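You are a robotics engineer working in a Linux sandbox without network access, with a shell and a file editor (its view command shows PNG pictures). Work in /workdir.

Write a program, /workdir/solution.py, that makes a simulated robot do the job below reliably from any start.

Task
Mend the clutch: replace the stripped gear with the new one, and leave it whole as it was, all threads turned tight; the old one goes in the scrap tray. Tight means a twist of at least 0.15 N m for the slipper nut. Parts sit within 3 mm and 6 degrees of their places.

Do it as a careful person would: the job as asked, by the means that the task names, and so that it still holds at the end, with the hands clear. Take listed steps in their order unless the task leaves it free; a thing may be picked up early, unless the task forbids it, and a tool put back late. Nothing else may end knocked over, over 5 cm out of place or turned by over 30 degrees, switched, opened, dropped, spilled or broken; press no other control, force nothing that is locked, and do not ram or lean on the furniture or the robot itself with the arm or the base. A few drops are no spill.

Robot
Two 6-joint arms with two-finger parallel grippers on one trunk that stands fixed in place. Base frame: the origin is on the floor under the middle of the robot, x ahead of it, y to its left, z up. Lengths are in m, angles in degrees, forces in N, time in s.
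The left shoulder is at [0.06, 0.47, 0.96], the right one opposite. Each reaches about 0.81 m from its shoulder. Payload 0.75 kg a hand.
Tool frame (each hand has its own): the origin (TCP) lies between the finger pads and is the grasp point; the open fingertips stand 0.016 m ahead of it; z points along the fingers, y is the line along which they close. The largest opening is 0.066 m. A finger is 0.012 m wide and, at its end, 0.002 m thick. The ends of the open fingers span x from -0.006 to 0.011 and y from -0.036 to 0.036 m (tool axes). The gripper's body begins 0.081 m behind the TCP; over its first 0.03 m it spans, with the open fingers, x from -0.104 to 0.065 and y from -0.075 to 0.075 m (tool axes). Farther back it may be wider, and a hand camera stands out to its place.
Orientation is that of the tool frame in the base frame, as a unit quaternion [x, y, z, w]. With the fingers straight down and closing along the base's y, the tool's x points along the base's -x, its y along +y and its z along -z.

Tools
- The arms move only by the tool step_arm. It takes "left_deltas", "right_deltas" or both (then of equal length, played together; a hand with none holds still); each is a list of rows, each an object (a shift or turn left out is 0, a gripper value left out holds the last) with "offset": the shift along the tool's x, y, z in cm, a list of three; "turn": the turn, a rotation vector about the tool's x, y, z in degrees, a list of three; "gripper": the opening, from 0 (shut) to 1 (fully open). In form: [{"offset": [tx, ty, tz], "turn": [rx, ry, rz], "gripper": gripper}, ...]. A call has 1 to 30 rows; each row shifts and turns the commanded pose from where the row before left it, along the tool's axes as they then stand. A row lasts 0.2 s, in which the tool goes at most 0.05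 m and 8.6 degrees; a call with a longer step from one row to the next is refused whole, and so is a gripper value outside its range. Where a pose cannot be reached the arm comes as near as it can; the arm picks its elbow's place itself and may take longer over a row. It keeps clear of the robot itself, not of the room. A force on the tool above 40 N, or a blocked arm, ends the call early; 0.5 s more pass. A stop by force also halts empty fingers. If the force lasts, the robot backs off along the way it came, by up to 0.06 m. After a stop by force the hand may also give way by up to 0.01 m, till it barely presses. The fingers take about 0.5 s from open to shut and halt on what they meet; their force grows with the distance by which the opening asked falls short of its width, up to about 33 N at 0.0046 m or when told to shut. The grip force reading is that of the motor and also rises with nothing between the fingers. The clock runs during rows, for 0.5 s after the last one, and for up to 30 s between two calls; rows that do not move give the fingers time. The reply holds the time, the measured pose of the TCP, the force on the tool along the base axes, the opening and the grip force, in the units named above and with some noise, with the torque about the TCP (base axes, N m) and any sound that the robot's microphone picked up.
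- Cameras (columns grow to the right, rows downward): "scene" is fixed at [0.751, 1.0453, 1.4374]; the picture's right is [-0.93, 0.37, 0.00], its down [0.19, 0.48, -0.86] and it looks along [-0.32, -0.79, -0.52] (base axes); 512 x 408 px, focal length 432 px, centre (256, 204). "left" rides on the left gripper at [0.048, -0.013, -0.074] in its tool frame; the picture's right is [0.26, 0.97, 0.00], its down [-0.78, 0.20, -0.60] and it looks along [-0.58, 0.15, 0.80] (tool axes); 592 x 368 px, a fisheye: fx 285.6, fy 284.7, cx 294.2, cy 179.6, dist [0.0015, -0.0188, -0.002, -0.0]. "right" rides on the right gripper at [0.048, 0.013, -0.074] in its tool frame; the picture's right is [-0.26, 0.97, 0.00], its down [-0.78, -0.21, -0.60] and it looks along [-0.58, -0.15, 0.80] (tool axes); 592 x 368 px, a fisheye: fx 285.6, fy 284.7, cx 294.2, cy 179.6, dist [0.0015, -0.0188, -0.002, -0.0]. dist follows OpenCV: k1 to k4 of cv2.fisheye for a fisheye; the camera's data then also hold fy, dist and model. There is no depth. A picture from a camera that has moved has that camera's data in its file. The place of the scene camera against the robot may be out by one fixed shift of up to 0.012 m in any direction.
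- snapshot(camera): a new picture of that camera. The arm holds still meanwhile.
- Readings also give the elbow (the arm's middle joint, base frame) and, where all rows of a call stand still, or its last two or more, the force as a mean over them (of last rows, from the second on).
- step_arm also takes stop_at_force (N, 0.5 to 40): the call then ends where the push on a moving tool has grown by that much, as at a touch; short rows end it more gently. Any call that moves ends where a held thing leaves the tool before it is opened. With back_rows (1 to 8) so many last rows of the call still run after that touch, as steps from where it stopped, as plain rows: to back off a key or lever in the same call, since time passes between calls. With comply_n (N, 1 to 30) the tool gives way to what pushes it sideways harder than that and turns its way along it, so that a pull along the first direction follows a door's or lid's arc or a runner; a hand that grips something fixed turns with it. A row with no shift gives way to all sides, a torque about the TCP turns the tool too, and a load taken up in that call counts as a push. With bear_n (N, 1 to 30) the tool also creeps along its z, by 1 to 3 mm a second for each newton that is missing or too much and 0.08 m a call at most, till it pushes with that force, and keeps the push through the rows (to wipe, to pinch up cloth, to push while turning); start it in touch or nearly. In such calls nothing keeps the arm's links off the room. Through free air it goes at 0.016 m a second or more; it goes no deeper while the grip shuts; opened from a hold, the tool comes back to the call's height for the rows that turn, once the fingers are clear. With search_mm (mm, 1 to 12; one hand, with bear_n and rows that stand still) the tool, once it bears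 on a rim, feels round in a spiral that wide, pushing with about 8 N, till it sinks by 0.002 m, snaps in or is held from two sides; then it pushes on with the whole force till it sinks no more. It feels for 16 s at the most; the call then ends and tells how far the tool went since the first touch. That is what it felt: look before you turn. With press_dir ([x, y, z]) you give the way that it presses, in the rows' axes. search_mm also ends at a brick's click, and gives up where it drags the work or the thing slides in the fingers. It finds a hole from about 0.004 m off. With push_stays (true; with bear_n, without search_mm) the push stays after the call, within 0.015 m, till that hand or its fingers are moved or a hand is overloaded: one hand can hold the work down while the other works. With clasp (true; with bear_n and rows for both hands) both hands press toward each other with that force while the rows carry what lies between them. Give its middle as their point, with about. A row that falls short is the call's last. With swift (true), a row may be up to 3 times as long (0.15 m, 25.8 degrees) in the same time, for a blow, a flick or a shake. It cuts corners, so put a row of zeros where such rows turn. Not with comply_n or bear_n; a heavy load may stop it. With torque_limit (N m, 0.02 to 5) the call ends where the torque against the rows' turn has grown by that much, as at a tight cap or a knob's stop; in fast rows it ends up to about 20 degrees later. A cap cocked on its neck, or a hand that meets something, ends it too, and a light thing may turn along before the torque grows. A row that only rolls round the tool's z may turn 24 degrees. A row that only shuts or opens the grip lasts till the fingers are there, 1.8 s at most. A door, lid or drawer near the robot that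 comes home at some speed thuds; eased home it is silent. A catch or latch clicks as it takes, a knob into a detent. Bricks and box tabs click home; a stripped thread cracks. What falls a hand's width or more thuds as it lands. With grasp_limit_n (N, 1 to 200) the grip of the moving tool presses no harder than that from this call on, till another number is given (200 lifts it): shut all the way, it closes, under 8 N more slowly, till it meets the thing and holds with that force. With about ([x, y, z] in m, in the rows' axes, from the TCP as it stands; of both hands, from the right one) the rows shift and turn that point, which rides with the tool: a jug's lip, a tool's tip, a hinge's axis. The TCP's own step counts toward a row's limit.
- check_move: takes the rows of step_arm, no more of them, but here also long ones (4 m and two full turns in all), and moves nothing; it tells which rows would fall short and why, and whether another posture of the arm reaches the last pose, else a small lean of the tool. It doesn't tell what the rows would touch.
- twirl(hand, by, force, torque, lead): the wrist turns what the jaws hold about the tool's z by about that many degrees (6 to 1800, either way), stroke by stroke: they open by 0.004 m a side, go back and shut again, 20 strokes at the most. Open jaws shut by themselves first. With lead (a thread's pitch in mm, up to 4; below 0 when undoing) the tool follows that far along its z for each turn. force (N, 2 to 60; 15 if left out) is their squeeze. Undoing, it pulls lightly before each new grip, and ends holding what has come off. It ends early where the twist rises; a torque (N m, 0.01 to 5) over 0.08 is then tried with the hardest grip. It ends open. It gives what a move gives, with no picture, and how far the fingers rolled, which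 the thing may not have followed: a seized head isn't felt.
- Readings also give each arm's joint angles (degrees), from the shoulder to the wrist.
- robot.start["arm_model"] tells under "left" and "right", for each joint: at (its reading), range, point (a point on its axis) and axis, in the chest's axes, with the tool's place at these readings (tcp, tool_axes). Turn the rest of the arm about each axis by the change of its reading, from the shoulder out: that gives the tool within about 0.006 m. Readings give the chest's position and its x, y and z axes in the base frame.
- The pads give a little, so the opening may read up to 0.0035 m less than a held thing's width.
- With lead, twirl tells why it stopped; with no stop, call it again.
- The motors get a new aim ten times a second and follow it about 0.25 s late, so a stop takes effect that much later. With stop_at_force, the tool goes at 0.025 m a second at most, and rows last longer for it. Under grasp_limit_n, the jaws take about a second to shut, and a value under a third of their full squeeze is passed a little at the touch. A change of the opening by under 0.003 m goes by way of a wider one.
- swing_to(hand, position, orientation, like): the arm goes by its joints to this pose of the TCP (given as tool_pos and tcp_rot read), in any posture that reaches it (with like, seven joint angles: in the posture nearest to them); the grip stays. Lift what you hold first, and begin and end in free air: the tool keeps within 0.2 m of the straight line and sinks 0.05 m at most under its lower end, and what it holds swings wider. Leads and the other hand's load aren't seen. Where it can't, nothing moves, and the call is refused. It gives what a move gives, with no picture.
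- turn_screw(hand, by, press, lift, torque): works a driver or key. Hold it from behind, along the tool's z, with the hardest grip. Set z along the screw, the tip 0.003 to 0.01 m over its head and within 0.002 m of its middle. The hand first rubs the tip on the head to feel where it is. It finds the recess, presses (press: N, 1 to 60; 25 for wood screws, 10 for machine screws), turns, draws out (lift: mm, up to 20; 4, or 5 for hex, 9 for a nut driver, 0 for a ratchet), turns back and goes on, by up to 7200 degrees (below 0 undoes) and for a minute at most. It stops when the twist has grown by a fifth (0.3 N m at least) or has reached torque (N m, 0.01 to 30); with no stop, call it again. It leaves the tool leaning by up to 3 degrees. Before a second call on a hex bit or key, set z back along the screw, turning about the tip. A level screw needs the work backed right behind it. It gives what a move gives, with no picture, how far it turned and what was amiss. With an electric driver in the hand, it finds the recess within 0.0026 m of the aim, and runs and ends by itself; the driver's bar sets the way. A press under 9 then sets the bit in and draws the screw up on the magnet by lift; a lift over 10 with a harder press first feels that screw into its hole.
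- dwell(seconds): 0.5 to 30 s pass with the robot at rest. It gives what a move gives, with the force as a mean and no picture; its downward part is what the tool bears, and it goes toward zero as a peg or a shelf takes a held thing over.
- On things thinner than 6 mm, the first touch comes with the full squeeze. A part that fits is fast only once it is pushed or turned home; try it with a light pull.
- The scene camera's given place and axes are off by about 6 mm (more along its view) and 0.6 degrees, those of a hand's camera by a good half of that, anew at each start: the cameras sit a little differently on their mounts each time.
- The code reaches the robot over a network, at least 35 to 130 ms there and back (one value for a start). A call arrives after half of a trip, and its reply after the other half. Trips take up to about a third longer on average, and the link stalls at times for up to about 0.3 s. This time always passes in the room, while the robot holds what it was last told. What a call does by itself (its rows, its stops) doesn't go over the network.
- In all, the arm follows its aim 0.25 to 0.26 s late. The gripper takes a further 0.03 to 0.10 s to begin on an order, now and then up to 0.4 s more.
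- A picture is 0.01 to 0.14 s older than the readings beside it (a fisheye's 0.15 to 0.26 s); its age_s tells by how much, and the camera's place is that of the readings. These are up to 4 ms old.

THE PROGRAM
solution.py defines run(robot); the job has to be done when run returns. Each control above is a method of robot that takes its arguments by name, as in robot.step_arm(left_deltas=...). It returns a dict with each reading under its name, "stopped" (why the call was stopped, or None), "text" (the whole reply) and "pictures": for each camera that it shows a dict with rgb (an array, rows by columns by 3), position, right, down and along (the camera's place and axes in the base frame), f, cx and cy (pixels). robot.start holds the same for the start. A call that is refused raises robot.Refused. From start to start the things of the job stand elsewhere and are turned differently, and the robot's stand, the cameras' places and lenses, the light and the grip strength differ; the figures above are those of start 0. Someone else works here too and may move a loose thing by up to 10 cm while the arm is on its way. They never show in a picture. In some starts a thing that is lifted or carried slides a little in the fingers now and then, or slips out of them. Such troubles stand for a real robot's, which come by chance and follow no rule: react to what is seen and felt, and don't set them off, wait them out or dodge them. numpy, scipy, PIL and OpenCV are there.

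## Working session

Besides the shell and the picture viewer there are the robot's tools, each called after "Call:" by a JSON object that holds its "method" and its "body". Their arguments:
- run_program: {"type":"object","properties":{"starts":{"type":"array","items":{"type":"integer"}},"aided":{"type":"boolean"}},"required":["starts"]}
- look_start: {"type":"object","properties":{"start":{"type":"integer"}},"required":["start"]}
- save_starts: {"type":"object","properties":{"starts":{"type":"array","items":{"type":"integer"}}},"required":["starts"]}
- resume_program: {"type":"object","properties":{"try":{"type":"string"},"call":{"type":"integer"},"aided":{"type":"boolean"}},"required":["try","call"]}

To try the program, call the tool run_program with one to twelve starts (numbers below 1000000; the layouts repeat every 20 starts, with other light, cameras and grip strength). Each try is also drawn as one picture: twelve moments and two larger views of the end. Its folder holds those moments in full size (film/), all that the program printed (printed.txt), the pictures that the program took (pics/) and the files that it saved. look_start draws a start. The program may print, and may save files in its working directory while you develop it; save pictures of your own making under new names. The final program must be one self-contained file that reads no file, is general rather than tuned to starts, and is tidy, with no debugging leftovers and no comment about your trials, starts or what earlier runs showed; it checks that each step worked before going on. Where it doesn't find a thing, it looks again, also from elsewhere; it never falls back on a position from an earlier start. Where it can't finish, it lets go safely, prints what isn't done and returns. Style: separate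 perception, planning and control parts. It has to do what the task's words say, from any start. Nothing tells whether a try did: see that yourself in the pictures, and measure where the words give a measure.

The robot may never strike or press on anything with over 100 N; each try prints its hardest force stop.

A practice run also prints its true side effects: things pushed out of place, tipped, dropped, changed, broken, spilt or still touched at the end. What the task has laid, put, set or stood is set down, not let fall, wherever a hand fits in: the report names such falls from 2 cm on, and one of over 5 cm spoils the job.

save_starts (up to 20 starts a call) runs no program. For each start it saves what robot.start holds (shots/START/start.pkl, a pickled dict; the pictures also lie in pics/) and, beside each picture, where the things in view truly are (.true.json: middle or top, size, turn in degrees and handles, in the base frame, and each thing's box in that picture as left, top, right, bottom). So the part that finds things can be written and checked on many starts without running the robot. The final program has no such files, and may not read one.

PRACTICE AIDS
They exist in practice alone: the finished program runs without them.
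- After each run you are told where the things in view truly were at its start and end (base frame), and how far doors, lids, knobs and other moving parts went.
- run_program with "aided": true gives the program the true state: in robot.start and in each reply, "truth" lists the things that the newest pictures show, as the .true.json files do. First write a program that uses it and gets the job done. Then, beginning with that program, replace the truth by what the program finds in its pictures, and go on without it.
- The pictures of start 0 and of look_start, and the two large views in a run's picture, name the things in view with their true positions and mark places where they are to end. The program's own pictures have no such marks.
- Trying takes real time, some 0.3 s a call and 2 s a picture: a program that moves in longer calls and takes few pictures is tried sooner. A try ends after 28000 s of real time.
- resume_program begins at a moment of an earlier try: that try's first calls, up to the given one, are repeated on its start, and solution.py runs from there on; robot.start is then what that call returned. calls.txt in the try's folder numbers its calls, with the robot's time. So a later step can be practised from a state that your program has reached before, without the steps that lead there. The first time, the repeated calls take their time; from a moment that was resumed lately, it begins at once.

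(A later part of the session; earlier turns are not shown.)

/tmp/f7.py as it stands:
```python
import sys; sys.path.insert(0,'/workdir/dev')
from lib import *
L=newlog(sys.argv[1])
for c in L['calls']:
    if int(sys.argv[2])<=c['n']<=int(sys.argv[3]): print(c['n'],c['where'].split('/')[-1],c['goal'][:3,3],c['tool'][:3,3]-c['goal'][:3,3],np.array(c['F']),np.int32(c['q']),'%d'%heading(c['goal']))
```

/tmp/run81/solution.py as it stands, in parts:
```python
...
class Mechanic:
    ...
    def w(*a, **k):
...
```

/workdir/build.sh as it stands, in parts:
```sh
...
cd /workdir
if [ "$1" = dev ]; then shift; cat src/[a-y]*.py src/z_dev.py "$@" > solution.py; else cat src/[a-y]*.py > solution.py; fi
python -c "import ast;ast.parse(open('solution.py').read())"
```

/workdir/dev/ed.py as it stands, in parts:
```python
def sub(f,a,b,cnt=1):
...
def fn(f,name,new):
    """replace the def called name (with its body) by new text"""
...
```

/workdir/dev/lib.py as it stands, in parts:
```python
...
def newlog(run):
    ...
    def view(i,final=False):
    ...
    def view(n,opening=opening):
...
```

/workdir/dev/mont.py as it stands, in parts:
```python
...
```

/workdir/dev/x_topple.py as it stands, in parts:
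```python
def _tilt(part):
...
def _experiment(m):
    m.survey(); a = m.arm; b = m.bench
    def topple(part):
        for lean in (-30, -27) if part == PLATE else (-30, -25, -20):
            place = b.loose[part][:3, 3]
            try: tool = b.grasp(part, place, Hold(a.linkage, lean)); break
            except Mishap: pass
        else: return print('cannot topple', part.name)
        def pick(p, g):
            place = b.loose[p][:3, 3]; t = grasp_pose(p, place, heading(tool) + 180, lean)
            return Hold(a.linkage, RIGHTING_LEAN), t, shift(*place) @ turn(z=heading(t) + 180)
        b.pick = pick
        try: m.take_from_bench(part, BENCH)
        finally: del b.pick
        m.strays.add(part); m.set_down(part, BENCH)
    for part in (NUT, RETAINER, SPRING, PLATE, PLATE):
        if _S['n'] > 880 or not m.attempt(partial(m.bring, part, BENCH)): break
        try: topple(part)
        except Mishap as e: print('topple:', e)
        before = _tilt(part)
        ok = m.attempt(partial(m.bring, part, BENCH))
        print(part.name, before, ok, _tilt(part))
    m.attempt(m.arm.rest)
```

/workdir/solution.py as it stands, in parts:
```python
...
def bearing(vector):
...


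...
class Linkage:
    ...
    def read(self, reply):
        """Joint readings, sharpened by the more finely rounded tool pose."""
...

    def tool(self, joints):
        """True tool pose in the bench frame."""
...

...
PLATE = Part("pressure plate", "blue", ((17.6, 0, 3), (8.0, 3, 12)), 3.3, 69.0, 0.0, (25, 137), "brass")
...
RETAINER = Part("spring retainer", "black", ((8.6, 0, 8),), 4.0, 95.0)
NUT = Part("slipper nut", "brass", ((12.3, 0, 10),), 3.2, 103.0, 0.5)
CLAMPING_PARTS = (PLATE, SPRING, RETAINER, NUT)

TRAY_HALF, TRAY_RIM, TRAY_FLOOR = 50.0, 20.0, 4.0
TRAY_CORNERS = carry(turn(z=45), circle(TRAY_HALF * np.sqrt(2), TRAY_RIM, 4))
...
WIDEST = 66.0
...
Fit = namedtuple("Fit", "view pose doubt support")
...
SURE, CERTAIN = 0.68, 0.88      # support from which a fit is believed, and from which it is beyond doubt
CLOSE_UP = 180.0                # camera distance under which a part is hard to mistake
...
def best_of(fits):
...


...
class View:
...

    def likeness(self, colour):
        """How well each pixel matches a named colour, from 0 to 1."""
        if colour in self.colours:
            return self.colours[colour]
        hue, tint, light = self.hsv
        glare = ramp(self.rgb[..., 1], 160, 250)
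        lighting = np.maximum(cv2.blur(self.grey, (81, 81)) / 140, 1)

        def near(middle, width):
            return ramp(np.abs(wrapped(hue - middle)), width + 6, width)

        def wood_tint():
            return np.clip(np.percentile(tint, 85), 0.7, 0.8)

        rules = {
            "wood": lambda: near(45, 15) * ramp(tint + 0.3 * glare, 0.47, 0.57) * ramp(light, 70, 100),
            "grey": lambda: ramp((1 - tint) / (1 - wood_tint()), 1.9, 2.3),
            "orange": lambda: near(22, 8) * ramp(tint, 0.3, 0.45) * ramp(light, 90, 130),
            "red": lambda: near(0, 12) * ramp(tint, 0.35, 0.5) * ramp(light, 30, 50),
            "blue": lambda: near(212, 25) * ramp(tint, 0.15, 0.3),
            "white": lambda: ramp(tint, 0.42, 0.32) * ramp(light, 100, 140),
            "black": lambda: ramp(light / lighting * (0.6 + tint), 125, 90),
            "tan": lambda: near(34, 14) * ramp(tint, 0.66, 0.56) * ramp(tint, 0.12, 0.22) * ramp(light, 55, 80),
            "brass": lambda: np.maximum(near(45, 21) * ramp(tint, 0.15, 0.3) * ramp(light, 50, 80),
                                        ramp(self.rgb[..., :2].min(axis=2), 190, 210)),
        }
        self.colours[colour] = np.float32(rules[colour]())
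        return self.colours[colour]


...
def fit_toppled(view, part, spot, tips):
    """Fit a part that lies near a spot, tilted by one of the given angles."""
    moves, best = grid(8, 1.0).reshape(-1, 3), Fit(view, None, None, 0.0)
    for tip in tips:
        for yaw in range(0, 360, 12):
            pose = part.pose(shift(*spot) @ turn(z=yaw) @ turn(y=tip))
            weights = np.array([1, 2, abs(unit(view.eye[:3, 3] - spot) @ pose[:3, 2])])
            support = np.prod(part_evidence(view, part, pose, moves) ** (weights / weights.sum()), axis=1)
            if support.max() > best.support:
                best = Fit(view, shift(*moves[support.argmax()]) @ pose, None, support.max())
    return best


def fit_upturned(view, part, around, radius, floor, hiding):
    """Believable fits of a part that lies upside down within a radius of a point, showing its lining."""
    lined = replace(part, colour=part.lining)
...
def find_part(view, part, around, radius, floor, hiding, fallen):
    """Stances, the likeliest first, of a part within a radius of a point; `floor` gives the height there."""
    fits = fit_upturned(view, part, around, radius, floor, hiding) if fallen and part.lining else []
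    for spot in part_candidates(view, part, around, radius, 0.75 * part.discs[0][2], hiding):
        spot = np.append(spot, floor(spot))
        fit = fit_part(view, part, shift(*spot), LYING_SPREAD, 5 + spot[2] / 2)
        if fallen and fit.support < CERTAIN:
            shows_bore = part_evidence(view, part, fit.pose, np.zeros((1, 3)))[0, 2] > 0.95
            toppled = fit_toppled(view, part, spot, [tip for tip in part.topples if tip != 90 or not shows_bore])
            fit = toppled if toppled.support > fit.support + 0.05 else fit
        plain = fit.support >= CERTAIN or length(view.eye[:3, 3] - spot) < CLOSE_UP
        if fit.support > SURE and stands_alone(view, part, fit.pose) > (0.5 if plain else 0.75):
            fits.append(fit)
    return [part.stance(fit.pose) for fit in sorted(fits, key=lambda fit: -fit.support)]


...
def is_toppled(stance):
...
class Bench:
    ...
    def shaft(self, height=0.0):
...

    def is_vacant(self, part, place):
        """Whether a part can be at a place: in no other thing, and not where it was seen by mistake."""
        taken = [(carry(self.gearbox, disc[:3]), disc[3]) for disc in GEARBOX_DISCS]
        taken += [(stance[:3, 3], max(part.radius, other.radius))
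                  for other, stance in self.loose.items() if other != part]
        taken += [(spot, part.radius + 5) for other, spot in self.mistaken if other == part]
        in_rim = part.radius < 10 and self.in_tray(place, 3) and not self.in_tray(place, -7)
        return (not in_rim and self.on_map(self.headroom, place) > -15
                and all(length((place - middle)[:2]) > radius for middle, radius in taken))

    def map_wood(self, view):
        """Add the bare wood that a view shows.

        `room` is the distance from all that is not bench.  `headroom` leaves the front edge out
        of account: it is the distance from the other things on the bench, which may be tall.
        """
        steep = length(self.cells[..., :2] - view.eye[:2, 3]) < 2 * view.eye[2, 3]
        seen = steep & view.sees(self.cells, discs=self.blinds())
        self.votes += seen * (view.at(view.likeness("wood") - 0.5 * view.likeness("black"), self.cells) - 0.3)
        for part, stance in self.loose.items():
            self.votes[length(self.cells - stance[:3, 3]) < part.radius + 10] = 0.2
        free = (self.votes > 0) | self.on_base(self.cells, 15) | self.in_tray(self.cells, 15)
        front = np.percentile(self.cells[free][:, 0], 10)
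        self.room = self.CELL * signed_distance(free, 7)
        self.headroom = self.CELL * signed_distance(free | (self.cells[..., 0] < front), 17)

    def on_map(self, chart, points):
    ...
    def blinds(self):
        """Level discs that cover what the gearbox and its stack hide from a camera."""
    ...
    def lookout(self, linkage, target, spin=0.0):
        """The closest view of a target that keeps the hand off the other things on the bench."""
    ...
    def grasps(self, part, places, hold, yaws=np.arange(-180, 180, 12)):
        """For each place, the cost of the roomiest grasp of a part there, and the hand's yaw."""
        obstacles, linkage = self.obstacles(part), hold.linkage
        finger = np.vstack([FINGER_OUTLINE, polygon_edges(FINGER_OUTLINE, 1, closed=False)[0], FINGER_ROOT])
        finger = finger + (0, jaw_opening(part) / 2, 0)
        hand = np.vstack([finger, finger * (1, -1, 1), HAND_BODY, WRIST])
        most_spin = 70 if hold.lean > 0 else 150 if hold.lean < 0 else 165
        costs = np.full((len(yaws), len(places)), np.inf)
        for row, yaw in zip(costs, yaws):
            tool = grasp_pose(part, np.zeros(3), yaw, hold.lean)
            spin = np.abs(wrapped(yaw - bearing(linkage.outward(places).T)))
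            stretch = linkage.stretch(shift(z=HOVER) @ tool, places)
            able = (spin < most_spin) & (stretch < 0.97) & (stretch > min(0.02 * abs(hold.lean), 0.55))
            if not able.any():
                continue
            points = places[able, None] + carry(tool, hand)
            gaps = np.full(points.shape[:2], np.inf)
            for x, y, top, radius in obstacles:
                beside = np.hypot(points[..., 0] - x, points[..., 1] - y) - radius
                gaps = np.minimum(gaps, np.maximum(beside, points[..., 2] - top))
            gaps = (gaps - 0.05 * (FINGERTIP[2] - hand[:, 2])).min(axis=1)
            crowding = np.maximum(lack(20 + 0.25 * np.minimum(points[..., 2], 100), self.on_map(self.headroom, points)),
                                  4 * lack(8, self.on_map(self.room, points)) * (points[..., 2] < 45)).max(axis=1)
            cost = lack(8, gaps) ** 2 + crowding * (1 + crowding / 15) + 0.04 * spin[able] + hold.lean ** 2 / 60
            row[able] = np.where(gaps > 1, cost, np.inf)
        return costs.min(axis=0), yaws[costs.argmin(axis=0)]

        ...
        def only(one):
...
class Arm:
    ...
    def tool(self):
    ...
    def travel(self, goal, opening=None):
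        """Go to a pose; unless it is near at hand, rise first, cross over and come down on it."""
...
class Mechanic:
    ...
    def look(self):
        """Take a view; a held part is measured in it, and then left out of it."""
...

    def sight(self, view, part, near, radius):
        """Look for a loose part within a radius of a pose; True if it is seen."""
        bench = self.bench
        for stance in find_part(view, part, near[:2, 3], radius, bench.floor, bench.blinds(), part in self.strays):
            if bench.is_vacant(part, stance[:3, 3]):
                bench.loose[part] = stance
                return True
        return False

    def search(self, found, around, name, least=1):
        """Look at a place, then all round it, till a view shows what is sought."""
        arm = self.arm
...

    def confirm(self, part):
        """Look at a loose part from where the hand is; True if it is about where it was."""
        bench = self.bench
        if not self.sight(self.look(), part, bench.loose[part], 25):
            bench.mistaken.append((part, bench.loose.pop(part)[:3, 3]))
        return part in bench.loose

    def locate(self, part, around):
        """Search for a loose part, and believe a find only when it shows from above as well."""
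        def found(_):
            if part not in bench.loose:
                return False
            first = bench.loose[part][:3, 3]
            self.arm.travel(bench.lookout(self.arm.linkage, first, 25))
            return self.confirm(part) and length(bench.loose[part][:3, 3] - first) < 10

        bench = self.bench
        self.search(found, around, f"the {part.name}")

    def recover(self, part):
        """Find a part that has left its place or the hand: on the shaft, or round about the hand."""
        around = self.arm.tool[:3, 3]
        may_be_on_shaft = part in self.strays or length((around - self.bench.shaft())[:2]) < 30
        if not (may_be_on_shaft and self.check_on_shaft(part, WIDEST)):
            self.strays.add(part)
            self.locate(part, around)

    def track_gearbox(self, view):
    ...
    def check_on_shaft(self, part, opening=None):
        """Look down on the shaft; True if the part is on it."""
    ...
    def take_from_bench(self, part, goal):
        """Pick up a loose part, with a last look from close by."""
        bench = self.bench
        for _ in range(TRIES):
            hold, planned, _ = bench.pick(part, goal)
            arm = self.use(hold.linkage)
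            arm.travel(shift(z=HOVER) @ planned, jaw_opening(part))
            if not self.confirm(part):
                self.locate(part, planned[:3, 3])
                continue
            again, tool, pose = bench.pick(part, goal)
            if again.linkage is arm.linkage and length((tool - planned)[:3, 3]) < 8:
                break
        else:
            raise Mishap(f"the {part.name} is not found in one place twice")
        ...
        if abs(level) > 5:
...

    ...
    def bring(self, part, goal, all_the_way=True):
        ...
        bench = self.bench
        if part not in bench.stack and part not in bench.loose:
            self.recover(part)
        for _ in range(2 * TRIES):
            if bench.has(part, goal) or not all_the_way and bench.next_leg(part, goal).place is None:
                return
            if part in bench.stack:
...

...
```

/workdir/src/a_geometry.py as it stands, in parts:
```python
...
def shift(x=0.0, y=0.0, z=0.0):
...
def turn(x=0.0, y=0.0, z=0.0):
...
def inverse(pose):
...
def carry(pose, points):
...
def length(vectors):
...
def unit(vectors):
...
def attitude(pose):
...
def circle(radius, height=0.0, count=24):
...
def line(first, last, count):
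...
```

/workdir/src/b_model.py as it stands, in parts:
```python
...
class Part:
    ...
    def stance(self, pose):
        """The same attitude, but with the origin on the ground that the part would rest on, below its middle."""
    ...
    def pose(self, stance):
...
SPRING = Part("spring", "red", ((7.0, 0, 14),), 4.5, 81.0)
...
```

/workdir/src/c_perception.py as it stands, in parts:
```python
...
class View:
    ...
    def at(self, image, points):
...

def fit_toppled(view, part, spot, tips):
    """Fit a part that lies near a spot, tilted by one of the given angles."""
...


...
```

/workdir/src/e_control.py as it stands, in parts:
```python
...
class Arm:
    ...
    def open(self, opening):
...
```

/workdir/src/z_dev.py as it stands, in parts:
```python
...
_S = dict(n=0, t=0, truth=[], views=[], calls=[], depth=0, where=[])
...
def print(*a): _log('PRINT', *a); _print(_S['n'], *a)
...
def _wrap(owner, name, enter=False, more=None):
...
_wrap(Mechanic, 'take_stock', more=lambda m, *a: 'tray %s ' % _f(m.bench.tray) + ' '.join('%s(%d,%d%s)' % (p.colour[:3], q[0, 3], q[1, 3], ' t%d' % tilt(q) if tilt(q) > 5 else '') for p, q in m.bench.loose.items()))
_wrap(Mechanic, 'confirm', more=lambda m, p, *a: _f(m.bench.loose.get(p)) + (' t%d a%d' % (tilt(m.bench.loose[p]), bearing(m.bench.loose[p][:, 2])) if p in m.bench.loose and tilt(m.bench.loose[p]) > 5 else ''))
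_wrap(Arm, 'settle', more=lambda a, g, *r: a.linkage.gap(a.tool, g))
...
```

View /tmp/m.png

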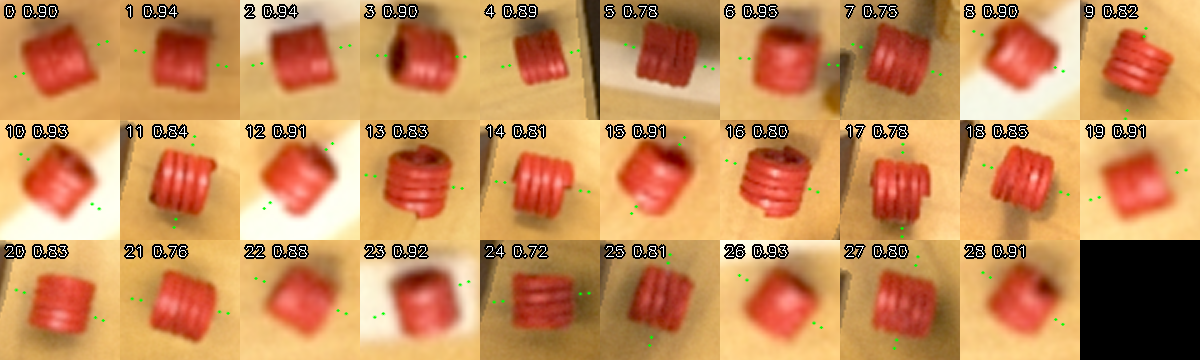

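```bash
cd /workdir && python - <<'EOF'
import sys; sys.path.insert(0,'dev')
from ed import *
sub('c','''def fit_toppled(view''','''def coil_ripple(view, pose):
    """How strongly the brightness ripples along the axis of the spring, if it has this pose."""
    rim = circle(SPRING.radius, count=48)
    facing = rim[unit(rim[:, :2]) @ unit(carry(inverse(pose), view.eye[:3, 3])[:2]) > 0.8]
    shades = view.at(view.grey, carry(pose, facing + line((0, 0, 2), (0, 0, SPRING.height - 2), 21)[:, None]))
    return np.median(np.abs(shades[:-6] - 2 * shades[3:-3] + shades[6:]))


def fit_toppled(view''')
EOF
cat > /tmp/f8.py <<'EOF'
import sys; sys.path.insert(0,'/workdir/dev')
from lib import *
C=pickle.load(open('/tmp/spr.pkl','rb')); LL={}; wrong={6,8,10,11,13,16,17,20,22,23,24,25,26,27,28}; o=[]
for j,(run,i,tp,t) in enumerate(C):
    if run not in LL: LL={run:newlog(run)}
    v=LL[run]['view'](i); f=fit_toppled(v,SPRING,tp*(1,1,0),[90]); d=length(v.eye[:3,3]-tp)
    st=SPRING.stance(f.pose); alt=SPRING.pose(shift(*st[:3,3])@turn(z=90)@attitude(st))
    a,b=coil_ripple(v,f.pose),coil_ripple(v,alt)
    if j in wrong: a,b=b,a
    o.append((d>190,'%d:%.1f/%.1f'%(j,a,b)))
print('close',*[x for f,x in o if not f]);print('far',*[x for f,x in o if f])
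EOF
python /tmp/f8.py
```

```text
close 4:8.7/19.4 5:9.6/6.8 7:14.2/8.5 9:34.6/11.3 11:42.2/13.9 13:24.7/10.2 14:30.9/11.6 16:34.3/11.2 17:26.1/12.0 18:27.8/11.5 20:9.3/8.5 21:12.4/17.5 24:23.2/5.3 25:21.5/7.4 27:12.6/11.1
far 0:6.0/12.7 1:4.8/12.2 2:4.7/11.0 3:5.5/16.0 6:8.0/7.4 8:11.9/9.2 10:12.1/14.6 12:10.2/10.2 15:14.9/9.6 19:7.4/20.2 22:9.3/5.5 23:12.2/9.3 26:6.2/9.3 28:11.1/7.0
```

```bash
cd /workdir && cat > /tmp/f8.py <<'EOF'
import sys; sys.path.insert(0,'/workdir/dev')
from lib import *
C=pickle.load(open('/tmp/spr.pkl','rb')); LL={}; wrong={6,8,10,11,13,16,17,20,22,23,24,25,26,27,28}; D=[]
for j,(run,i,tp,t) in enumerate(C):
    if run not in LL: LL={run:newlog(run)}
    v=LL[run]['view'](i); f=fit_toppled(v,SPRING,tp*(1,1,0),[90]); d=length(v.eye[:3,3]-tp)
    st=SPRING.stance(f.pose); alt=SPRING.pose(shift(*st[:3,3])@turn(z=90)@attitude(st))
    D.append((j,d,v,*((alt,f.pose) if j in wrong else (f.pose,alt))))
def shades(v,pose,img,m=1.5):
    rim=circle(7,count=48); facing=rim[unit(rim[:,:2])@unit(carry(inverse(pose),v.eye[:3,3])[:2])>0.8]
    z=line((0,0,m),(0,0,14-m),23); return v.at(img,carry(pose,facing+z[:,None])),z[:,2]
def amp(v,pose,img,p):
    s,z=shades(v,pose,img); w=np.hanning(25)[1:-1]; s=s-w@s/w.sum()
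    return np.abs((w*np.exp(2j*np.pi*z/p))@s).mean()
def dif(v,pose,img,k):
    s,z=shades(v,pose,img,2); return np.median(np.abs(s[:-2*k]-2*s[k:-k]+s[2*k:]))
for nm,ch in (('grey',lambda v:v.grey),('red',lambda v:np.ascontiguousarray(v.rgb[...,0]))):
  for f,ps in ((amp,(2.4,2.7,3.0,3.3)),(dif,(1,2))):
    for p in ps:
        r=np.array([f(v,a,ch(v),p)/f(v,b,ch(v),p) for j,d,v,a,b in D]); c=np.array([d<190 for j,d,*_ in D])
        print(nm,f.__name__,p,np.sort(r[c])[:6],'far',np.sort(r[~c])[[0,1,3,7]])
EOF
python /tmp/f8.py
```

```text
grey amp 2.4 [1.62 1.89 3.27 3.3  3.62 3.84] far [0.38 0.67 1.07 1.5 ]
grey amp 2.7 [1.83 2.13 2.34 2.56 2.95 3.43] far [0.28 0.72 1.   1.21]
grey amp 3.0 [0.79 1.71 1.9  1.9  2.2  2.23] far [0.32 0.86 0.94 1.3 ]
grey amp 3.3 [0.47 1.12 1.26 1.4  1.5  1.56] far [0.43 0.53 0.9  1.39]
grey dif 1 [1.32 1.71 1.81 1.88 1.92 1.93] far [0.65 0.7  0.79 1.01]
grey dif 2 [0.91 1.69 1.93 1.94 2.02 2.04] far [0.54 0.56 0.62 0.94]
red amp 2.4 [2.24 2.41 3.09 3.81 3.92 4.14] far [0.33 0.72 1.1  1.48]
red amp 2.7 [2.33 2.64 2.77 2.8  3.7  3.89] far [0.33 0.73 1.09 1.52]
red amp 3.0 [1.15 1.89 2.39 2.73 2.81 3.05] far [0.28 0.79 0.9  1.52]
red amp 3.3 [0.67 1.39 1.74 1.79 1.83 1.93] far [0.37 0.54 0.81 1.34]
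red dif 1 [1.63 1.67 1.75 1.89 2.14 2.39] far [0.67 0.71 0.74 1.03]
red dif 2 [1.09 1.74 1.9  1.95 1.98 2.29] far [0.53 0.56 0.72 1.01]
```

```bash
cd /workdir && python - <<'EOF'
import sys; sys.path.insert(0,'dev')
from ed import *
sub('b','''CLAMPING_PARTS = (PLATE, SPRING, RETAINER, NUT)
''','''CLAMPING_PARTS = (PLATE, SPRING, RETAINER, NUT)
COIL_PITCH = 2.55
''')
fn('c','coil_ripple','''
def coil_ripple(view, pose):
    """How plainly coils show along the axis of the spring, supposing that it has this pose."""
    rim, axis = circle(SPRING.radius, count=48), line((0, 0, 1), (0, 0, SPRING.height - 1), 25)
    facing = rim[unit(rim[:, :2]) @ unit(carry(inverse(pose), view.eye[:3, 3])[:2]) > 0.8]
    red, window = view.at(view.rgb, carry(pose, facing + axis[:, None]))[..., 0], np.hanning(len(axis))
    wave = window * np.exp(2j * np.pi * axis[:, 2] / COIL_PITCH)
    return np.abs(wave @ (red - window @ red / window.sum())).mean()
''')
sub('c','Fit(view, None, None, 0.0)','Fit(view, None, None, -1.0)')
sub('c','''                best = Fit(view, shift(*moves[support.argmax()]) @ pose, None, support.max())
''','''                best = Fit(view, shift(*moves[support.argmax()]) @ pose, None, support.max())
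    if part == SPRING and view.is_close_to(spot):    # its outline is a square, which fits crosswise too
        middle = shift(*part.stance(best.pose)[:3, 3])
        crosswise = middle @ turn(z=90) @ inverse(middle) @ best.pose
        return best._replace(pose=max(best.pose, crosswise, key=partial(coil_ripple, view)))
''')
sub('c','''    def likeness(self, colour):''','''    def is_close_to(self, point):
        return length(self.eye[:3, 3] - point) < CLOSE_UP

    def likeness(self, colour):''')
sub('c','length(view.eye[:3, 3] - spot) < CLOSE_UP\n        if','view.is_close_to(spot)\n        if')
sub('c','"""Stances, the likeliest first,','"""Fits, the likeliest first,')
sub('c','return [part.stance(fit.pose) for fit in sorted(fits, key=lambda fit: -fit.support)]','return sorted(fits, key=lambda fit: -fit.support)')
sub('d','''    def is_vacant(self, part, place):
        """Whether a part can be at a place: in no other thing, and not where it was seen by mistake."""''','''    def is_vacant(self, part, place, doubtful):
        """Whether a part can be at a place: in no other thing, and not where it was seen by mistake.

        A doubtful find counts on open ground only.
        """''')
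sub('d','self.on_map(self.headroom, place) > -15','self.on_map(self.headroom, place) > (25 if doubtful else -15)')
sub('d','''        most_spin = 70 if hold.lean > 0 else 150 if hold.lean < 0 else 165
''','')
sub('d','''            able = (spin < most_spin) & (stretch < 0.97) & (stretch > min(0.02 * abs(hold.lean), 0.55))
''','''            able = (spin < (70 if hold.lean else 165)) | (hold.lean < 0) & (spin > 125) & (spin < 155)
            able &= (stretch < 0.97) & (stretch > min(0.02 * abs(hold.lean), 0.55))
''')
fn('f','sight','''
    def sight(self, view, part, near, radius):
        """Look for a loose part within a radius of a pose; returns its fit if it is seen."""
        bench, stray = self.bench, part in self.strays
        for fit in find_part(view, part, near[:2, 3], radius, bench.floor, bench.blinds(), stray):
            stance = part.stance(fit.pose)
            if bench.is_vacant(part, stance[:3, 3], doubtful=stray and fit.support < CERTAIN):
                bench.loose[part] = stance
                return fit
        return None
''')
fn('f','confirm','''
    def confirm(self, part):
        """Look at a loose part from where the hand is; True if it is about where it was."""
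        bench = self.bench
        if not self.sight(self.look(), part, bench.loose[part], 25):
            bench.rule_out(part)
        return part in bench.loose

    def verify(self, part):
        """Look at a find from other sides; True if the views agree on it."""
        bench, fits = self.bench, []
        for spin in (25, -55, 80):
            last = bench.loose[part]
            self.arm.travel(bench.lookout(self.arm.linkage, last[:3, 3], spin))
            fit = self.sight(self.look(), part, last, 25)
            if fit and length((bench.loose[part] - last)[:3, 3]) < 10:
                if fit.support >= CERTAIN or part not in self.strays:
                    return True
                fits.append(fit)
        if len(fits) >= 2:
            bench.loose[part] = part.stance(best_of(fits).pose)
        else:
            bench.rule_out(part)
        return part in bench.loose
''')
fn('f','locate','''
    def locate(self, part, around):
        """Search for a loose part round a point."""
        self.search(lambda _: part in self.bench.loose and self.verify(part), around, f"the {part.name}")
''')
fn('f','recover','''
    def recover(self, part):
        """Find a part that has left its place or the hand: on the shaft, or round about the hand."""
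        may_be_on_shaft = part in self.strays or length((self.arm.tool[:3, 3] - self.bench.shaft())[:2]) < 30
        if not (may_be_on_shaft and self.check_on_shaft(part, WIDEST)):
            self.strays.add(part)
            self.locate(part, self.arm.tool[:3, 3])
''')
sub('d','''    def map_wood(self, view):''','''    def rule_out(self, part):
        """Forget where a part seemed to lie, and do not seek it there again."""
        self.mistaken.append((part, self.loose.pop(part)[:3, 3]))

    def map_wood(self, view):''')
sub('f','''            if not self.confirm(part):
                self.locate(part, planned[:3, 3])''','''            if is_toppled(bench.loose[part]):   # seen edge-on, it may not show; its last place then stands
                self.sight(self.look(), part, bench.loose[part], 25)
            elif not self.confirm(part):
                self.locate(part, planned[:3, 3])''')
sub('f','''        if part not in bench.stack and part not in bench.loose:
            self.recover(part)
''','''        if part not in bench.stack and part not in bench.loose:
            self.recover(part)
        elif part in bench.loose and is_toppled(bench.loose[part]):
            self.locate(part, bench.loose.pop(part)[:3, 3])
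''')
s=open('src/z_dev.py').read()
if "'verify'" not in s:
    s=s.replace("_wrap(Mechanic, 'confirm', more=","for _n in ('confirm', 'verify'): _wrap(Mechanic, _n, more=");open('src/z_dev.py','w').write(s)
s=open('dev/x_topple.py').read()
s=s.replace("""        before = _tilt(part)
""","""        before = _tilt(part); b.loose.pop(part, None); b.mistaken.clear(); m.strays.discard(part); n = _S['n']
""").replace("print(part.name, before, ok, _tilt(part))","print(part.name, before, ok, _tilt(part), _S['n'] - n)").replace("PLATE, PLATE)","PLATE)").replace('1050','950').replace('880','780')
open('dev/x_topple.py','w').write(s)
EOF
./build.sh && python -m pyflakes solution.py 2>&1 | head; awk 'length>120' solution.py; ./build.sh dev dev/x_topple.py; cat > /tmp/f9.py <<'EOF'
import sys; sys.path.insert(0,'/workdir/dev')
from lib import *
L=newlog('039_start316')
for i,r in enumerate(L['views']):
    if 455<r['n']<600 and r['where'].endswith('bench/confirm'):
        v=L['view'](i); f=find_part(v,SPRING,r['loose']['spring'][:2,3],25,lambda p:0,(),True); print(r['n'],[(round(float(x.support),2),int(bearing(x.pose[:,2]))%180) for x in f])
EOF
python /tmp/f9.py
```

```text
python3.13: No module named pyflakes
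457 [(0.72, 17)]
462 [(0.81, 18)]
503 [(0.8, 139)]
538 [(0.76, 138)]
574 [(0.83, 139)]
```

Call:
{"method": "run_program", "body": {"starts": [301,303,308,312,316], "aided": true}}

```text
start 301: the program ran to its end; ended at 944 s after 694 calls; force stops 0; side effects: none; picture: runs/040_start301/film.png
truly, at the start (base frame, m): new gear middle [0.387, 0.051, 0.854], turned 90.0 degrees; pressure plate middle [0.418, 0.16, 0.925], turned -90.0 degrees; slipper spring middle [0.418, 0.16, 0.938], turned -90.0 degrees; spring retainer middle [0.418, 0.16, 0.949], turned -90.0 degrees; slipper nut middle [0.418, 0.16, 0.958], turned -90.0 degrees; stripped gear middle [0.418, 0.16, 0.915], turned -90.0 degrees; scrap tray top [0.463, -0.088, 0.854], turned -56.0 degrees; steering wheel middle [0.616, 0.306, 1.002], turned to 0.0 degrees (shut 0.0, open 35.0); transmitter power switch middle [0.657, 0.367, 1.042], slid to 0.0 (shut 0.0, open 0.008); steering trim knob middle [0.657, 0.318, 1.043], turned to -0.0 degrees (shut -90.0, open 90.0); gearbox middle [0.428, 0.16, 0.906], turned -90.0 degrees; scrap tray middle [0.463, -0.088, 0.86], turned -56.0 degrees; radio transmitter middle [0.66, 0.332, 0.966], turned -90.0 degrees; throttle trigger middle [0.66, 0.359, 0.951], turned to -0.0 degrees (shut 0.0, open 24.0); clutch leaflet middle [0.468, 0.64, 0.983], turned -90.0 degrees; yellow-ringed spare front wheel middle [0.61, 0.2, 0.867], turned -90.0 degrees
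truly, at the end (base frame, m): new gear middle [0.387, 0.051, 0.854], turned 90.0 degrees; pressure plate middle [0.53, 0.205, 0.856], turned 157.0 degrees; slipper spring middle [0.471, 0.322, 0.857], turned 73.0 degrees; spring retainer middle [0.428, 0.29, 0.854], turned -33.0 degrees; slipper nut middle [0.503, 0.263, 0.855], turned -81.0 degrees; stripped gear middle [0.417, 0.16, 0.915], turned -95.0 degrees; scrap tray top [0.463, -0.088, 0.854], turned -56.0 degrees; steering wheel middle [0.616, 0.306, 1.002], turned to 0.0 degrees (shut 0.0, open 35.0); gearbox middle [0.427, 0.16, 0.906], turned -91.0 degrees; clutch leaflet middle [0.468, 0.64, 0.983], turned -90.0 degrees; steering trim knob middle [0.657, 0.318, 1.043], turned to -0.0 degrees (shut -90.0, open 90.0)
truly, parts that move: steering wheel turns from 0 (shut) to 35 (open) degrees: 0 at the start, 0 to 0 on the way, 0 at the end; transmitter power switch slides from 0 (shut) to 8 (open) mm: 0 at the start, 0 to 0 on the way, 0 at the end; steering trim knob turns from -90 (shut) to 90 (open) degrees: -0 at the start, -0 to -0 on the way, -0 at the end; throttle trigger turns from 0 (shut) to 24 (open) degrees: -0 at the start, -0 to -0 on the way, -0 at the end; truing lever turns from 0 (shut) to 28 (open) degrees: -0 at the start, -0 to -0 on the way, -0 at the end; truer arbor turns from 0 (shut) to 360 (open) degrees: -0 at the start, -0 to -0 on the way, -0 at the end; truer switch slides from 0 (shut) to 12 (open) mm: 0 at the start, 0 to 0 on the way, 0 at the end
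276 slipper nut [90] True [180] 70
405 spring retainer [90] True [180] 47
547 spring [90] True [0] 50
691 pressure plate [180] True [0] 66

start 303: the program ran to its end; ended at 821 s after 613 calls; force stops 1, the hardest at 47 N; side effects: none; picture: runs/040_start303/film.png
truly, at the start (base frame, m): new gear middle [0.452, -0.084, 0.854], turned -144.0 degrees; pressure plate middle [0.368, 0.11, 0.925], turned -90.0 degrees; slipper spring middle [0.368, 0.11, 0.938], turned -90.0 degrees; spring retainer middle [0.368, 0.11, 0.949], turned -90.0 degrees; slipper nut middle [0.368, 0.11, 0.958], turned -90.0 degrees; stripped gear middle [0.368, 0.11, 0.915], turned -90.0 degrees; scrap tray top [0.324, -0.151, 0.854], turned -92.0 degrees; steering wheel middle [0.566, 0.256, 1.002], turned to 0.0 degrees (shut 0.0, open 35.0); scrap tray middle [0.324, -0.151, 0.86], turned -92.0 degrees; gearbox middle [0.378, 0.11, 0.906], turned -90.0 degrees; steering trim knob middle [0.607, 0.268, 1.043], turned to -0.0 degrees (shut -90.0, open 90.0); transmitter power switch middle [0.607, 0.317, 1.042], slid to 0.0 (shut 0.0, open 0.008); radio transmitter middle [0.61, 0.282, 0.966], turned -90.0 degrees; throttle trigger middle [0.61, 0.309, 0.951], turned to -0.0 degrees (shut 0.0, open 24.0); clutch leaflet middle [0.387, 0.512, 0.983], turned -92.0 degrees; yellow-ringed spare front wheel middle [0.56, 0.15, 0.867], turned -90.0 degrees
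truly, at the end (base frame, m): new gear middle [0.452, -0.084, 0.854], turned -144.0 degrees; pressure plate middle [0.323, -0.008, 0.856], turned -6.0 degrees; slipper spring middle [0.373, 0.015, 0.857], turned -16.0 degrees; spring retainer middle [0.469, 0.073, 0.854], turned -157.0 degrees; slipper nut middle [0.467, 0.195, 0.855], turned -137.0 degrees; stripped gear middle [0.368, 0.11, 0.915], turned -90.0 degrees; scrap tray top [0.324, -0.151, 0.854], turned -92.0 degrees; clutch leaflet middle [0.387, 0.512, 0.983], turned -92.0 degrees; steering wheel middle [0.566, 0.256, 1.002], turned to 0.0 degrees (shut 0.0, open 35.0); scrap tray middle [0.324, -0.151, 0.86], turned -92.0 degrees; gearbox middle [0.377, 0.11, 0.906], turned -90.0 degrees; radio transmitter middle [0.611, 0.282, 0.966], turned -89.0 degrees
truly, parts that move: steering wheel turns from 0 (shut) to 35 (open) degrees: 0 at the start, 0 to 0 on the way, 0 at the end; steering trim knob turns from -90 (shut) to 90 (open) degrees: -0 at the start, -0 to 4.9 on the way, 4.9 at the end; transmitter power switch slides from 0 (shut) to 8 (open) mm: 0 at the start, 0 to 0 on the way, 0 at the end; throttle trigger turns from 0 (shut) to 24 (open) degrees: -0 at the start, -0 to -0 on the way, -0 at the end; truing lever turns from 0 (shut) to 28 (open) degrees: -0 at the start, -0 to -0 on the way, -0 at the end; truer arbor turns from 0 (shut) to 360 (open) degrees: -0 at the start, -0 to -0 on the way, -0 at the end; truer switch slides from 0 (shut) to 12 (open) mm: 0 at the start, 0 to 0 on the way, 0 at the end
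159 topple: the left arm stopped: stopped in row 5 (left hand): the force on the tool passed its limit at 47 N (the readings are from after the stop); the commanded pose is now the measured one
165 slipper nut [0] True [0] 6
301 spring retainer [90] True [0] 51
480 spring [90] True [0] 78
610 pressure plate [] True [0] 52

start 308: the program ran to its end; ended at 785 s after 575 calls; force stops 0; side effects: none; picture: runs/040_start308/film.png
truly, at the start (base frame, m): new gear middle [0.438, 0.015, 0.854], turned -136.0 degrees; pressure plate middle [0.318, 0.11, 0.925], turned -90.0 degrees; slipper spring middle [0.318, 0.11, 0.938], turned -90.0 degrees; spring retainer middle [0.318, 0.11, 0.949], turned -90.0 degrees; slipper nut middle [0.318, 0.11, 0.958], turned -90.0 degrees; stripped gear middle [0.318, 0.11, 0.915], turned -90.0 degrees; scrap tray top [0.415, -0.173, 0.854], turned -93.0 degrees; steering wheel middle [0.516, 0.256, 1.002], turned to 0.0 degrees (shut 0.0, open 35.0); gearbox middle [0.328, 0.11, 0.906], turned -90.0 degrees; steering trim knob middle [0.557, 0.268, 1.043], turned to -0.0 degrees (shut -90.0, open 90.0); scrap tray middle [0.415, -0.173, 0.86], turned -93.0 degrees; transmitter power switch middle [0.557, 0.317, 1.042], slid to 0.0 (shut 0.0, open 0.008); radio transmitter middle [0.56, 0.282, 0.966], turned -90.0 degrees; yellow-ringed spare front wheel middle [0.51, 0.15, 0.867], turned -90.0 degrees; truing lever middle [0.576, 0.003, 1.005], turned to -0.0 degrees (shut 0.0, open 28.0); throttle trigger middle [0.56, 0.309, 0.951], turned to -0.0 degrees (shut 0.0, open 24.0)
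truly, at the end (base frame, m): new gear middle [0.438, 0.015, 0.854], turned -136.0 degrees; pressure plate middle [0.435, 0.103, 0.856], turned 170.0 degrees; slipper spring middle [0.266, -0.026, 0.857], turned -26.0 degrees; spring retainer middle [0.389, 0.158, 0.854], turned -131.0 degrees; slipper nut middle [0.325, 0.0, 0.855], turned 129.0 degrees; stripped gear middle [0.317, 0.11, 0.915], turned -90.0 degrees; scrap tray top [0.415, -0.173, 0.854], turned -93.0 degrees; clutch leaflet middle [0.336, 0.506, 0.983], turned -95.0 degrees; steering wheel middle [0.516, 0.256, 1.002], turned to 0.0 degrees (shut 0.0, open 35.0); transmitter power switch middle [0.557, 0.317, 1.042], slid to 0.0 (shut 0.0, open 0.008); steering trim knob middle [0.557, 0.268, 1.043], turned to -0.0 degrees (shut -90.0, open 90.0); throttle trigger middle [0.56, 0.309, 0.951], turned to -0.0 degrees (shut 0.0, open 24.0); radio transmitter middle [0.56, 0.282, 0.966], turned -90.0 degrees; gearbox middle [0.328, 0.11, 0.906], turned -90.0 degrees; scrap tray middle [0.415, -0.173, 0.86], turned -93.0 degrees; sanding block middle [0.54, -0.215, 0.865], turned 0.0 degrees
truly, parts that move: steering wheel turns from 0 (shut) to 35 (open) degrees: 0 at the start, 0 to 0 on the way, 0 at the end; steering trim knob turns from -90 (shut) to 90 (open) degrees: -0 at the start, -0 to -0 on the way, -0 at the end; transmitter power switch slides from 0 (shut) to 8 (open) mm: 0 at the start, 0 to 0 on the way, 0 at the end; truing lever turns from 0 (shut) to 28 (open) degrees: -0 at the start, -0 to -0 on the way, -0 at the end; throttle trigger turns from 0 (shut) to 24 (open) degrees: -0 at the start, -0 to -0 on the way, -0 at the end; truer switch slides from 0 (shut) to 12 (open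) mm: 0 at the start, 0 to 0 on the way, 0 at the end; truer arbor turns from 0 (shut) to 360 (open) degrees: -0 at the start, -0 to -0 on the way, -0 at the end
242 slipper nut [90] True [0] 44
295 topple: the spring retainer has left the fingers
311 spring retainer [0] True [180] 16
515 spring [90] True [180] 130
566 topple: the fingers touched 5 mm from the height of the bench
572 pressure plate [0] True [0] 6

start 312: the program ran to its end; ended at 811 s after 628 calls; force stops 0; side effects: none; picture: runs/040_start312/film.png
truly, at the start (base frame, m): new gear middle [0.473, 0.047, 0.854], turned 86.0 degrees; pressure plate middle [0.368, 0.16, 0.925], turned -90.0 degrees; slipper spring middle [0.368, 0.16, 0.938], turned -90.0 degrees; spring retainer middle [0.368, 0.16, 0.949], turned -90.0 degrees; slipper nut middle [0.368, 0.16, 0.958], turned -90.0 degrees; stripped gear middle [0.368, 0.16, 0.915], turned -90.0 degrees; scrap tray top [0.351, -0.029, 0.854], turned -62.0 degrees; steering wheel middle [0.566, 0.306, 1.002], turned to 0.0 degrees (shut 0.0, open 35.0); transmitter power switch middle [0.607, 0.367, 1.042], slid to 0.0 (shut 0.0, open 0.008); steering trim knob middle [0.607, 0.318, 1.043], turned to -0.0 degrees (shut -90.0, open 90.0); clutch leaflet middle [0.375, 0.593, 0.983], turned -91.0 degrees; throttle trigger middle [0.61, 0.359, 0.951], turned to -0.0 degrees (shut 0.0, open 24.0); radio transmitter middle [0.61, 0.332, 0.966], turned -90.0 degrees; gearbox middle [0.378, 0.16, 0.906], turned -90.0 degrees; yellow-ringed spare front wheel middle [0.56, 0.2, 0.867], turned -90.0 degrees; truing lever middle [0.626, 0.053, 1.005], turned to -0.0 degrees (shut 0.0, open 28.0)
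truly, at the end (base frame, m): new gear middle [0.473, 0.047, 0.854], turned 86.0 degrees; pressure plate middle [0.508, 0.278, 0.856], turned -66.0 degrees; spring retainer middle [0.467, 0.129, 0.854], turned 142.0 degrees; slipper nut middle [0.5, 0.156, 0.855], turned 50.0 degrees; stripped gear middle [0.368, 0.16, 0.915], turned -90.0 degrees; scrap tray top [0.351, -0.029, 0.854], turned -62.0 degrees; steering wheel middle [0.566, 0.306, 1.002], turned to 0.0 degrees (shut 0.0, open 35.0); clutch leaflet middle [0.375, 0.593, 0.983], turned -91.0 degrees; transmitter power switch middle [0.607, 0.367, 1.042], slid to 0.0 (shut 0.0, open 0.008); steering trim knob middle [0.607, 0.318, 1.043], turned to -0.0 degrees (shut -90.0, open 90.0); gearbox middle [0.378, 0.16, 0.906], turned -90.0 degrees; throttle trigger middle [0.61, 0.359, 0.951], turned to -0.0 degrees (shut 0.0, open 24.0); radio transmitter middle [0.61, 0.332, 0.966], turned -90.0 degrees
truly, parts that move: steering wheel turns from 0 (shut) to 35 (open) degrees: 0 at the start, 0 to 0 on the way, 0 at the end; transmitter power switch slides from 0 (shut) to 8 (open) mm: 0 at the start, 0 to 0 on the way, 0 at the end; steering trim knob turns from -90 (shut) to 90 (open) degrees: -0 at the start, -0 to -0 on the way, -0 at the end; throttle trigger turns from 0 (shut) to 24 (open) degrees: -0 at the start, -0 to -0 on the way, -0 at the end; truing lever turns from 0 (shut) to 28 (open) degrees: -0 at the start, -0 to -0 on the way, -0 at the end; truer arbor turns from 0 (shut) to 360 (open) degrees: -0 at the start, -0 to -0 on the way, -0 at the end; truer switch slides from 0 (shut) to 12 (open) mm: 0 at the start, 0 to 0 on the way, 0 at the end
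263 slipper nut [90] True [0] 50
393 spring retainer [90] True [180] 51
538 spring [90] True [180] 69
616 topple: the pressure plate has left the fingers
625 pressure plate [74] True [0] 9

start 316: the program ran to its end; ended at 992 s after 732 calls; force stops 0; side effects: none; picture: runs/040_start316/film.png
truly, at the start (base frame, m): new gear middle [0.393, -0.034, 0.854], turned 128.0 degrees; pressure plate middle [0.318, 0.16, 0.925], turned -90.0 degrees; slipper spring middle [0.318, 0.16, 0.938], turned -90.0 degrees; spring retainer middle [0.318, 0.16, 0.949], turned -90.0 degrees; slipper nut middle [0.318, 0.16, 0.958], turned -90.0 degrees; stripped gear middle [0.318, 0.16, 0.915], turned -90.0 degrees; scrap tray top [0.282, -0.06, 0.854], turned -82.0 degrees; steering wheel middle [0.516, 0.306, 1.002], turned to 0.0 degrees (shut 0.0, open 35.0); scrap tray middle [0.282, -0.06, 0.86], turned -82.0 degrees; steering trim knob middle [0.557, 0.318, 1.043], turned to -0.0 degrees (shut -90.0, open 90.0); gearbox middle [0.328, 0.16, 0.906], turned -90.0 degrees; transmitter power switch middle [0.557, 0.367, 1.042], slid to 0.0 (shut 0.0, open 0.008); radio transmitter middle [0.56, 0.332, 0.966], turned -90.0 degrees; throttle trigger middle [0.56, 0.359, 0.951], turned to -0.0 degrees (shut 0.0, open 24.0); yellow-ringed spare front wheel middle [0.51, 0.2, 0.867], turned -90.0 degrees; truing lever middle [0.576, 0.053, 1.005], turned to -0.0 degrees (shut 0.0, open 28.0)
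truly, at the end (base frame, m): 
truly, parts that move: steering wheel turns from 0 (shut) to 35 (open) degrees: 0 at the start, 0 to 0 on the way, 0 at the end; steering trim knob turns from -90 (shut) to 90 (open) degrees: -0 at the start, -0 to -0 on the way, -0 at the end; transmitter power switch slides from 0 (shut) to 8 (open) mm: 0 at the start, 0 to 0 on the way, 0 at the end; throttle trigger turns from 0 (shut) to 24 (open) degrees: -0 at the start, -0 to -0 on the way, -0 at the end; truing lever turns from 0 (shut) to 28 (open) degrees: -0 at the start, -0 to -0 on the way, -0 at the end; truer arbor turns from 0 (shut) to 360 (open) degrees: -0 at the start, -0 to -0 on the way, -0 at the end; truer switch slides from 0 (shut) to 12 (open) mm: 0 at the start, 0 to 0 on the way, 0 at the end
258 slipper nut [90] True [] 51
363 spring retainer [] True [] 40
665 spring [] True [] 233
723 topple: the fingers closed to 0 mm, which is not the pressure plate's width
729 pressure plate [] True [] 6
```

```bash
cd /workdir && cat build.sh && wc -l src/*.py && python /tmp/f7.py 040_start303 157 160 | head -40
```

```text
#!/bin/sh
# build.sh [dev [extra files]] : concatenates src/ into solution.py
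cd /workdir
if [ "$1" = dev ]; then shift; cat src/[a-y]*.py src/z_dev.py "$@" > solution.py; else cat src/[a-y]*.py > solution.py; fi
python -c "import ast;ast.parse(open('solution.py').read())"
  215 src/a_geometry.py
   83 src/b_model.py
  508 src/c_perception.py
  293 src/d_planning.py
  197 src/e_control.py
  487 src/f_task.py
   88 src/z_dev.py
 1871 total
157 take_from_bench [468.4  186.88 155.  ] [ 0.17 -0.15 -1.14] [-0.2  0.3 -3. ] [ 34  29  59  -1  94 -22] 120
158 take_from_bench [472.83 195.84 155.  ] [-2.44 -7.08  5.53] [-12.9   4.4   0.4] [ 25  45  33  24 119  59] -156
159 take_from_bench [480.33 190.87  51.9 ] [ 0.57 -5.69 97.92] [-8.5  3.2 -1.6] [ 25  42  40  21 110  55] -156
160 search [475.93 188.54 184.82] [ 1.6  -0.15 -7.08] [-4.1  1.7 -4.8] [ 25  42  34  22 115  58] -157
```

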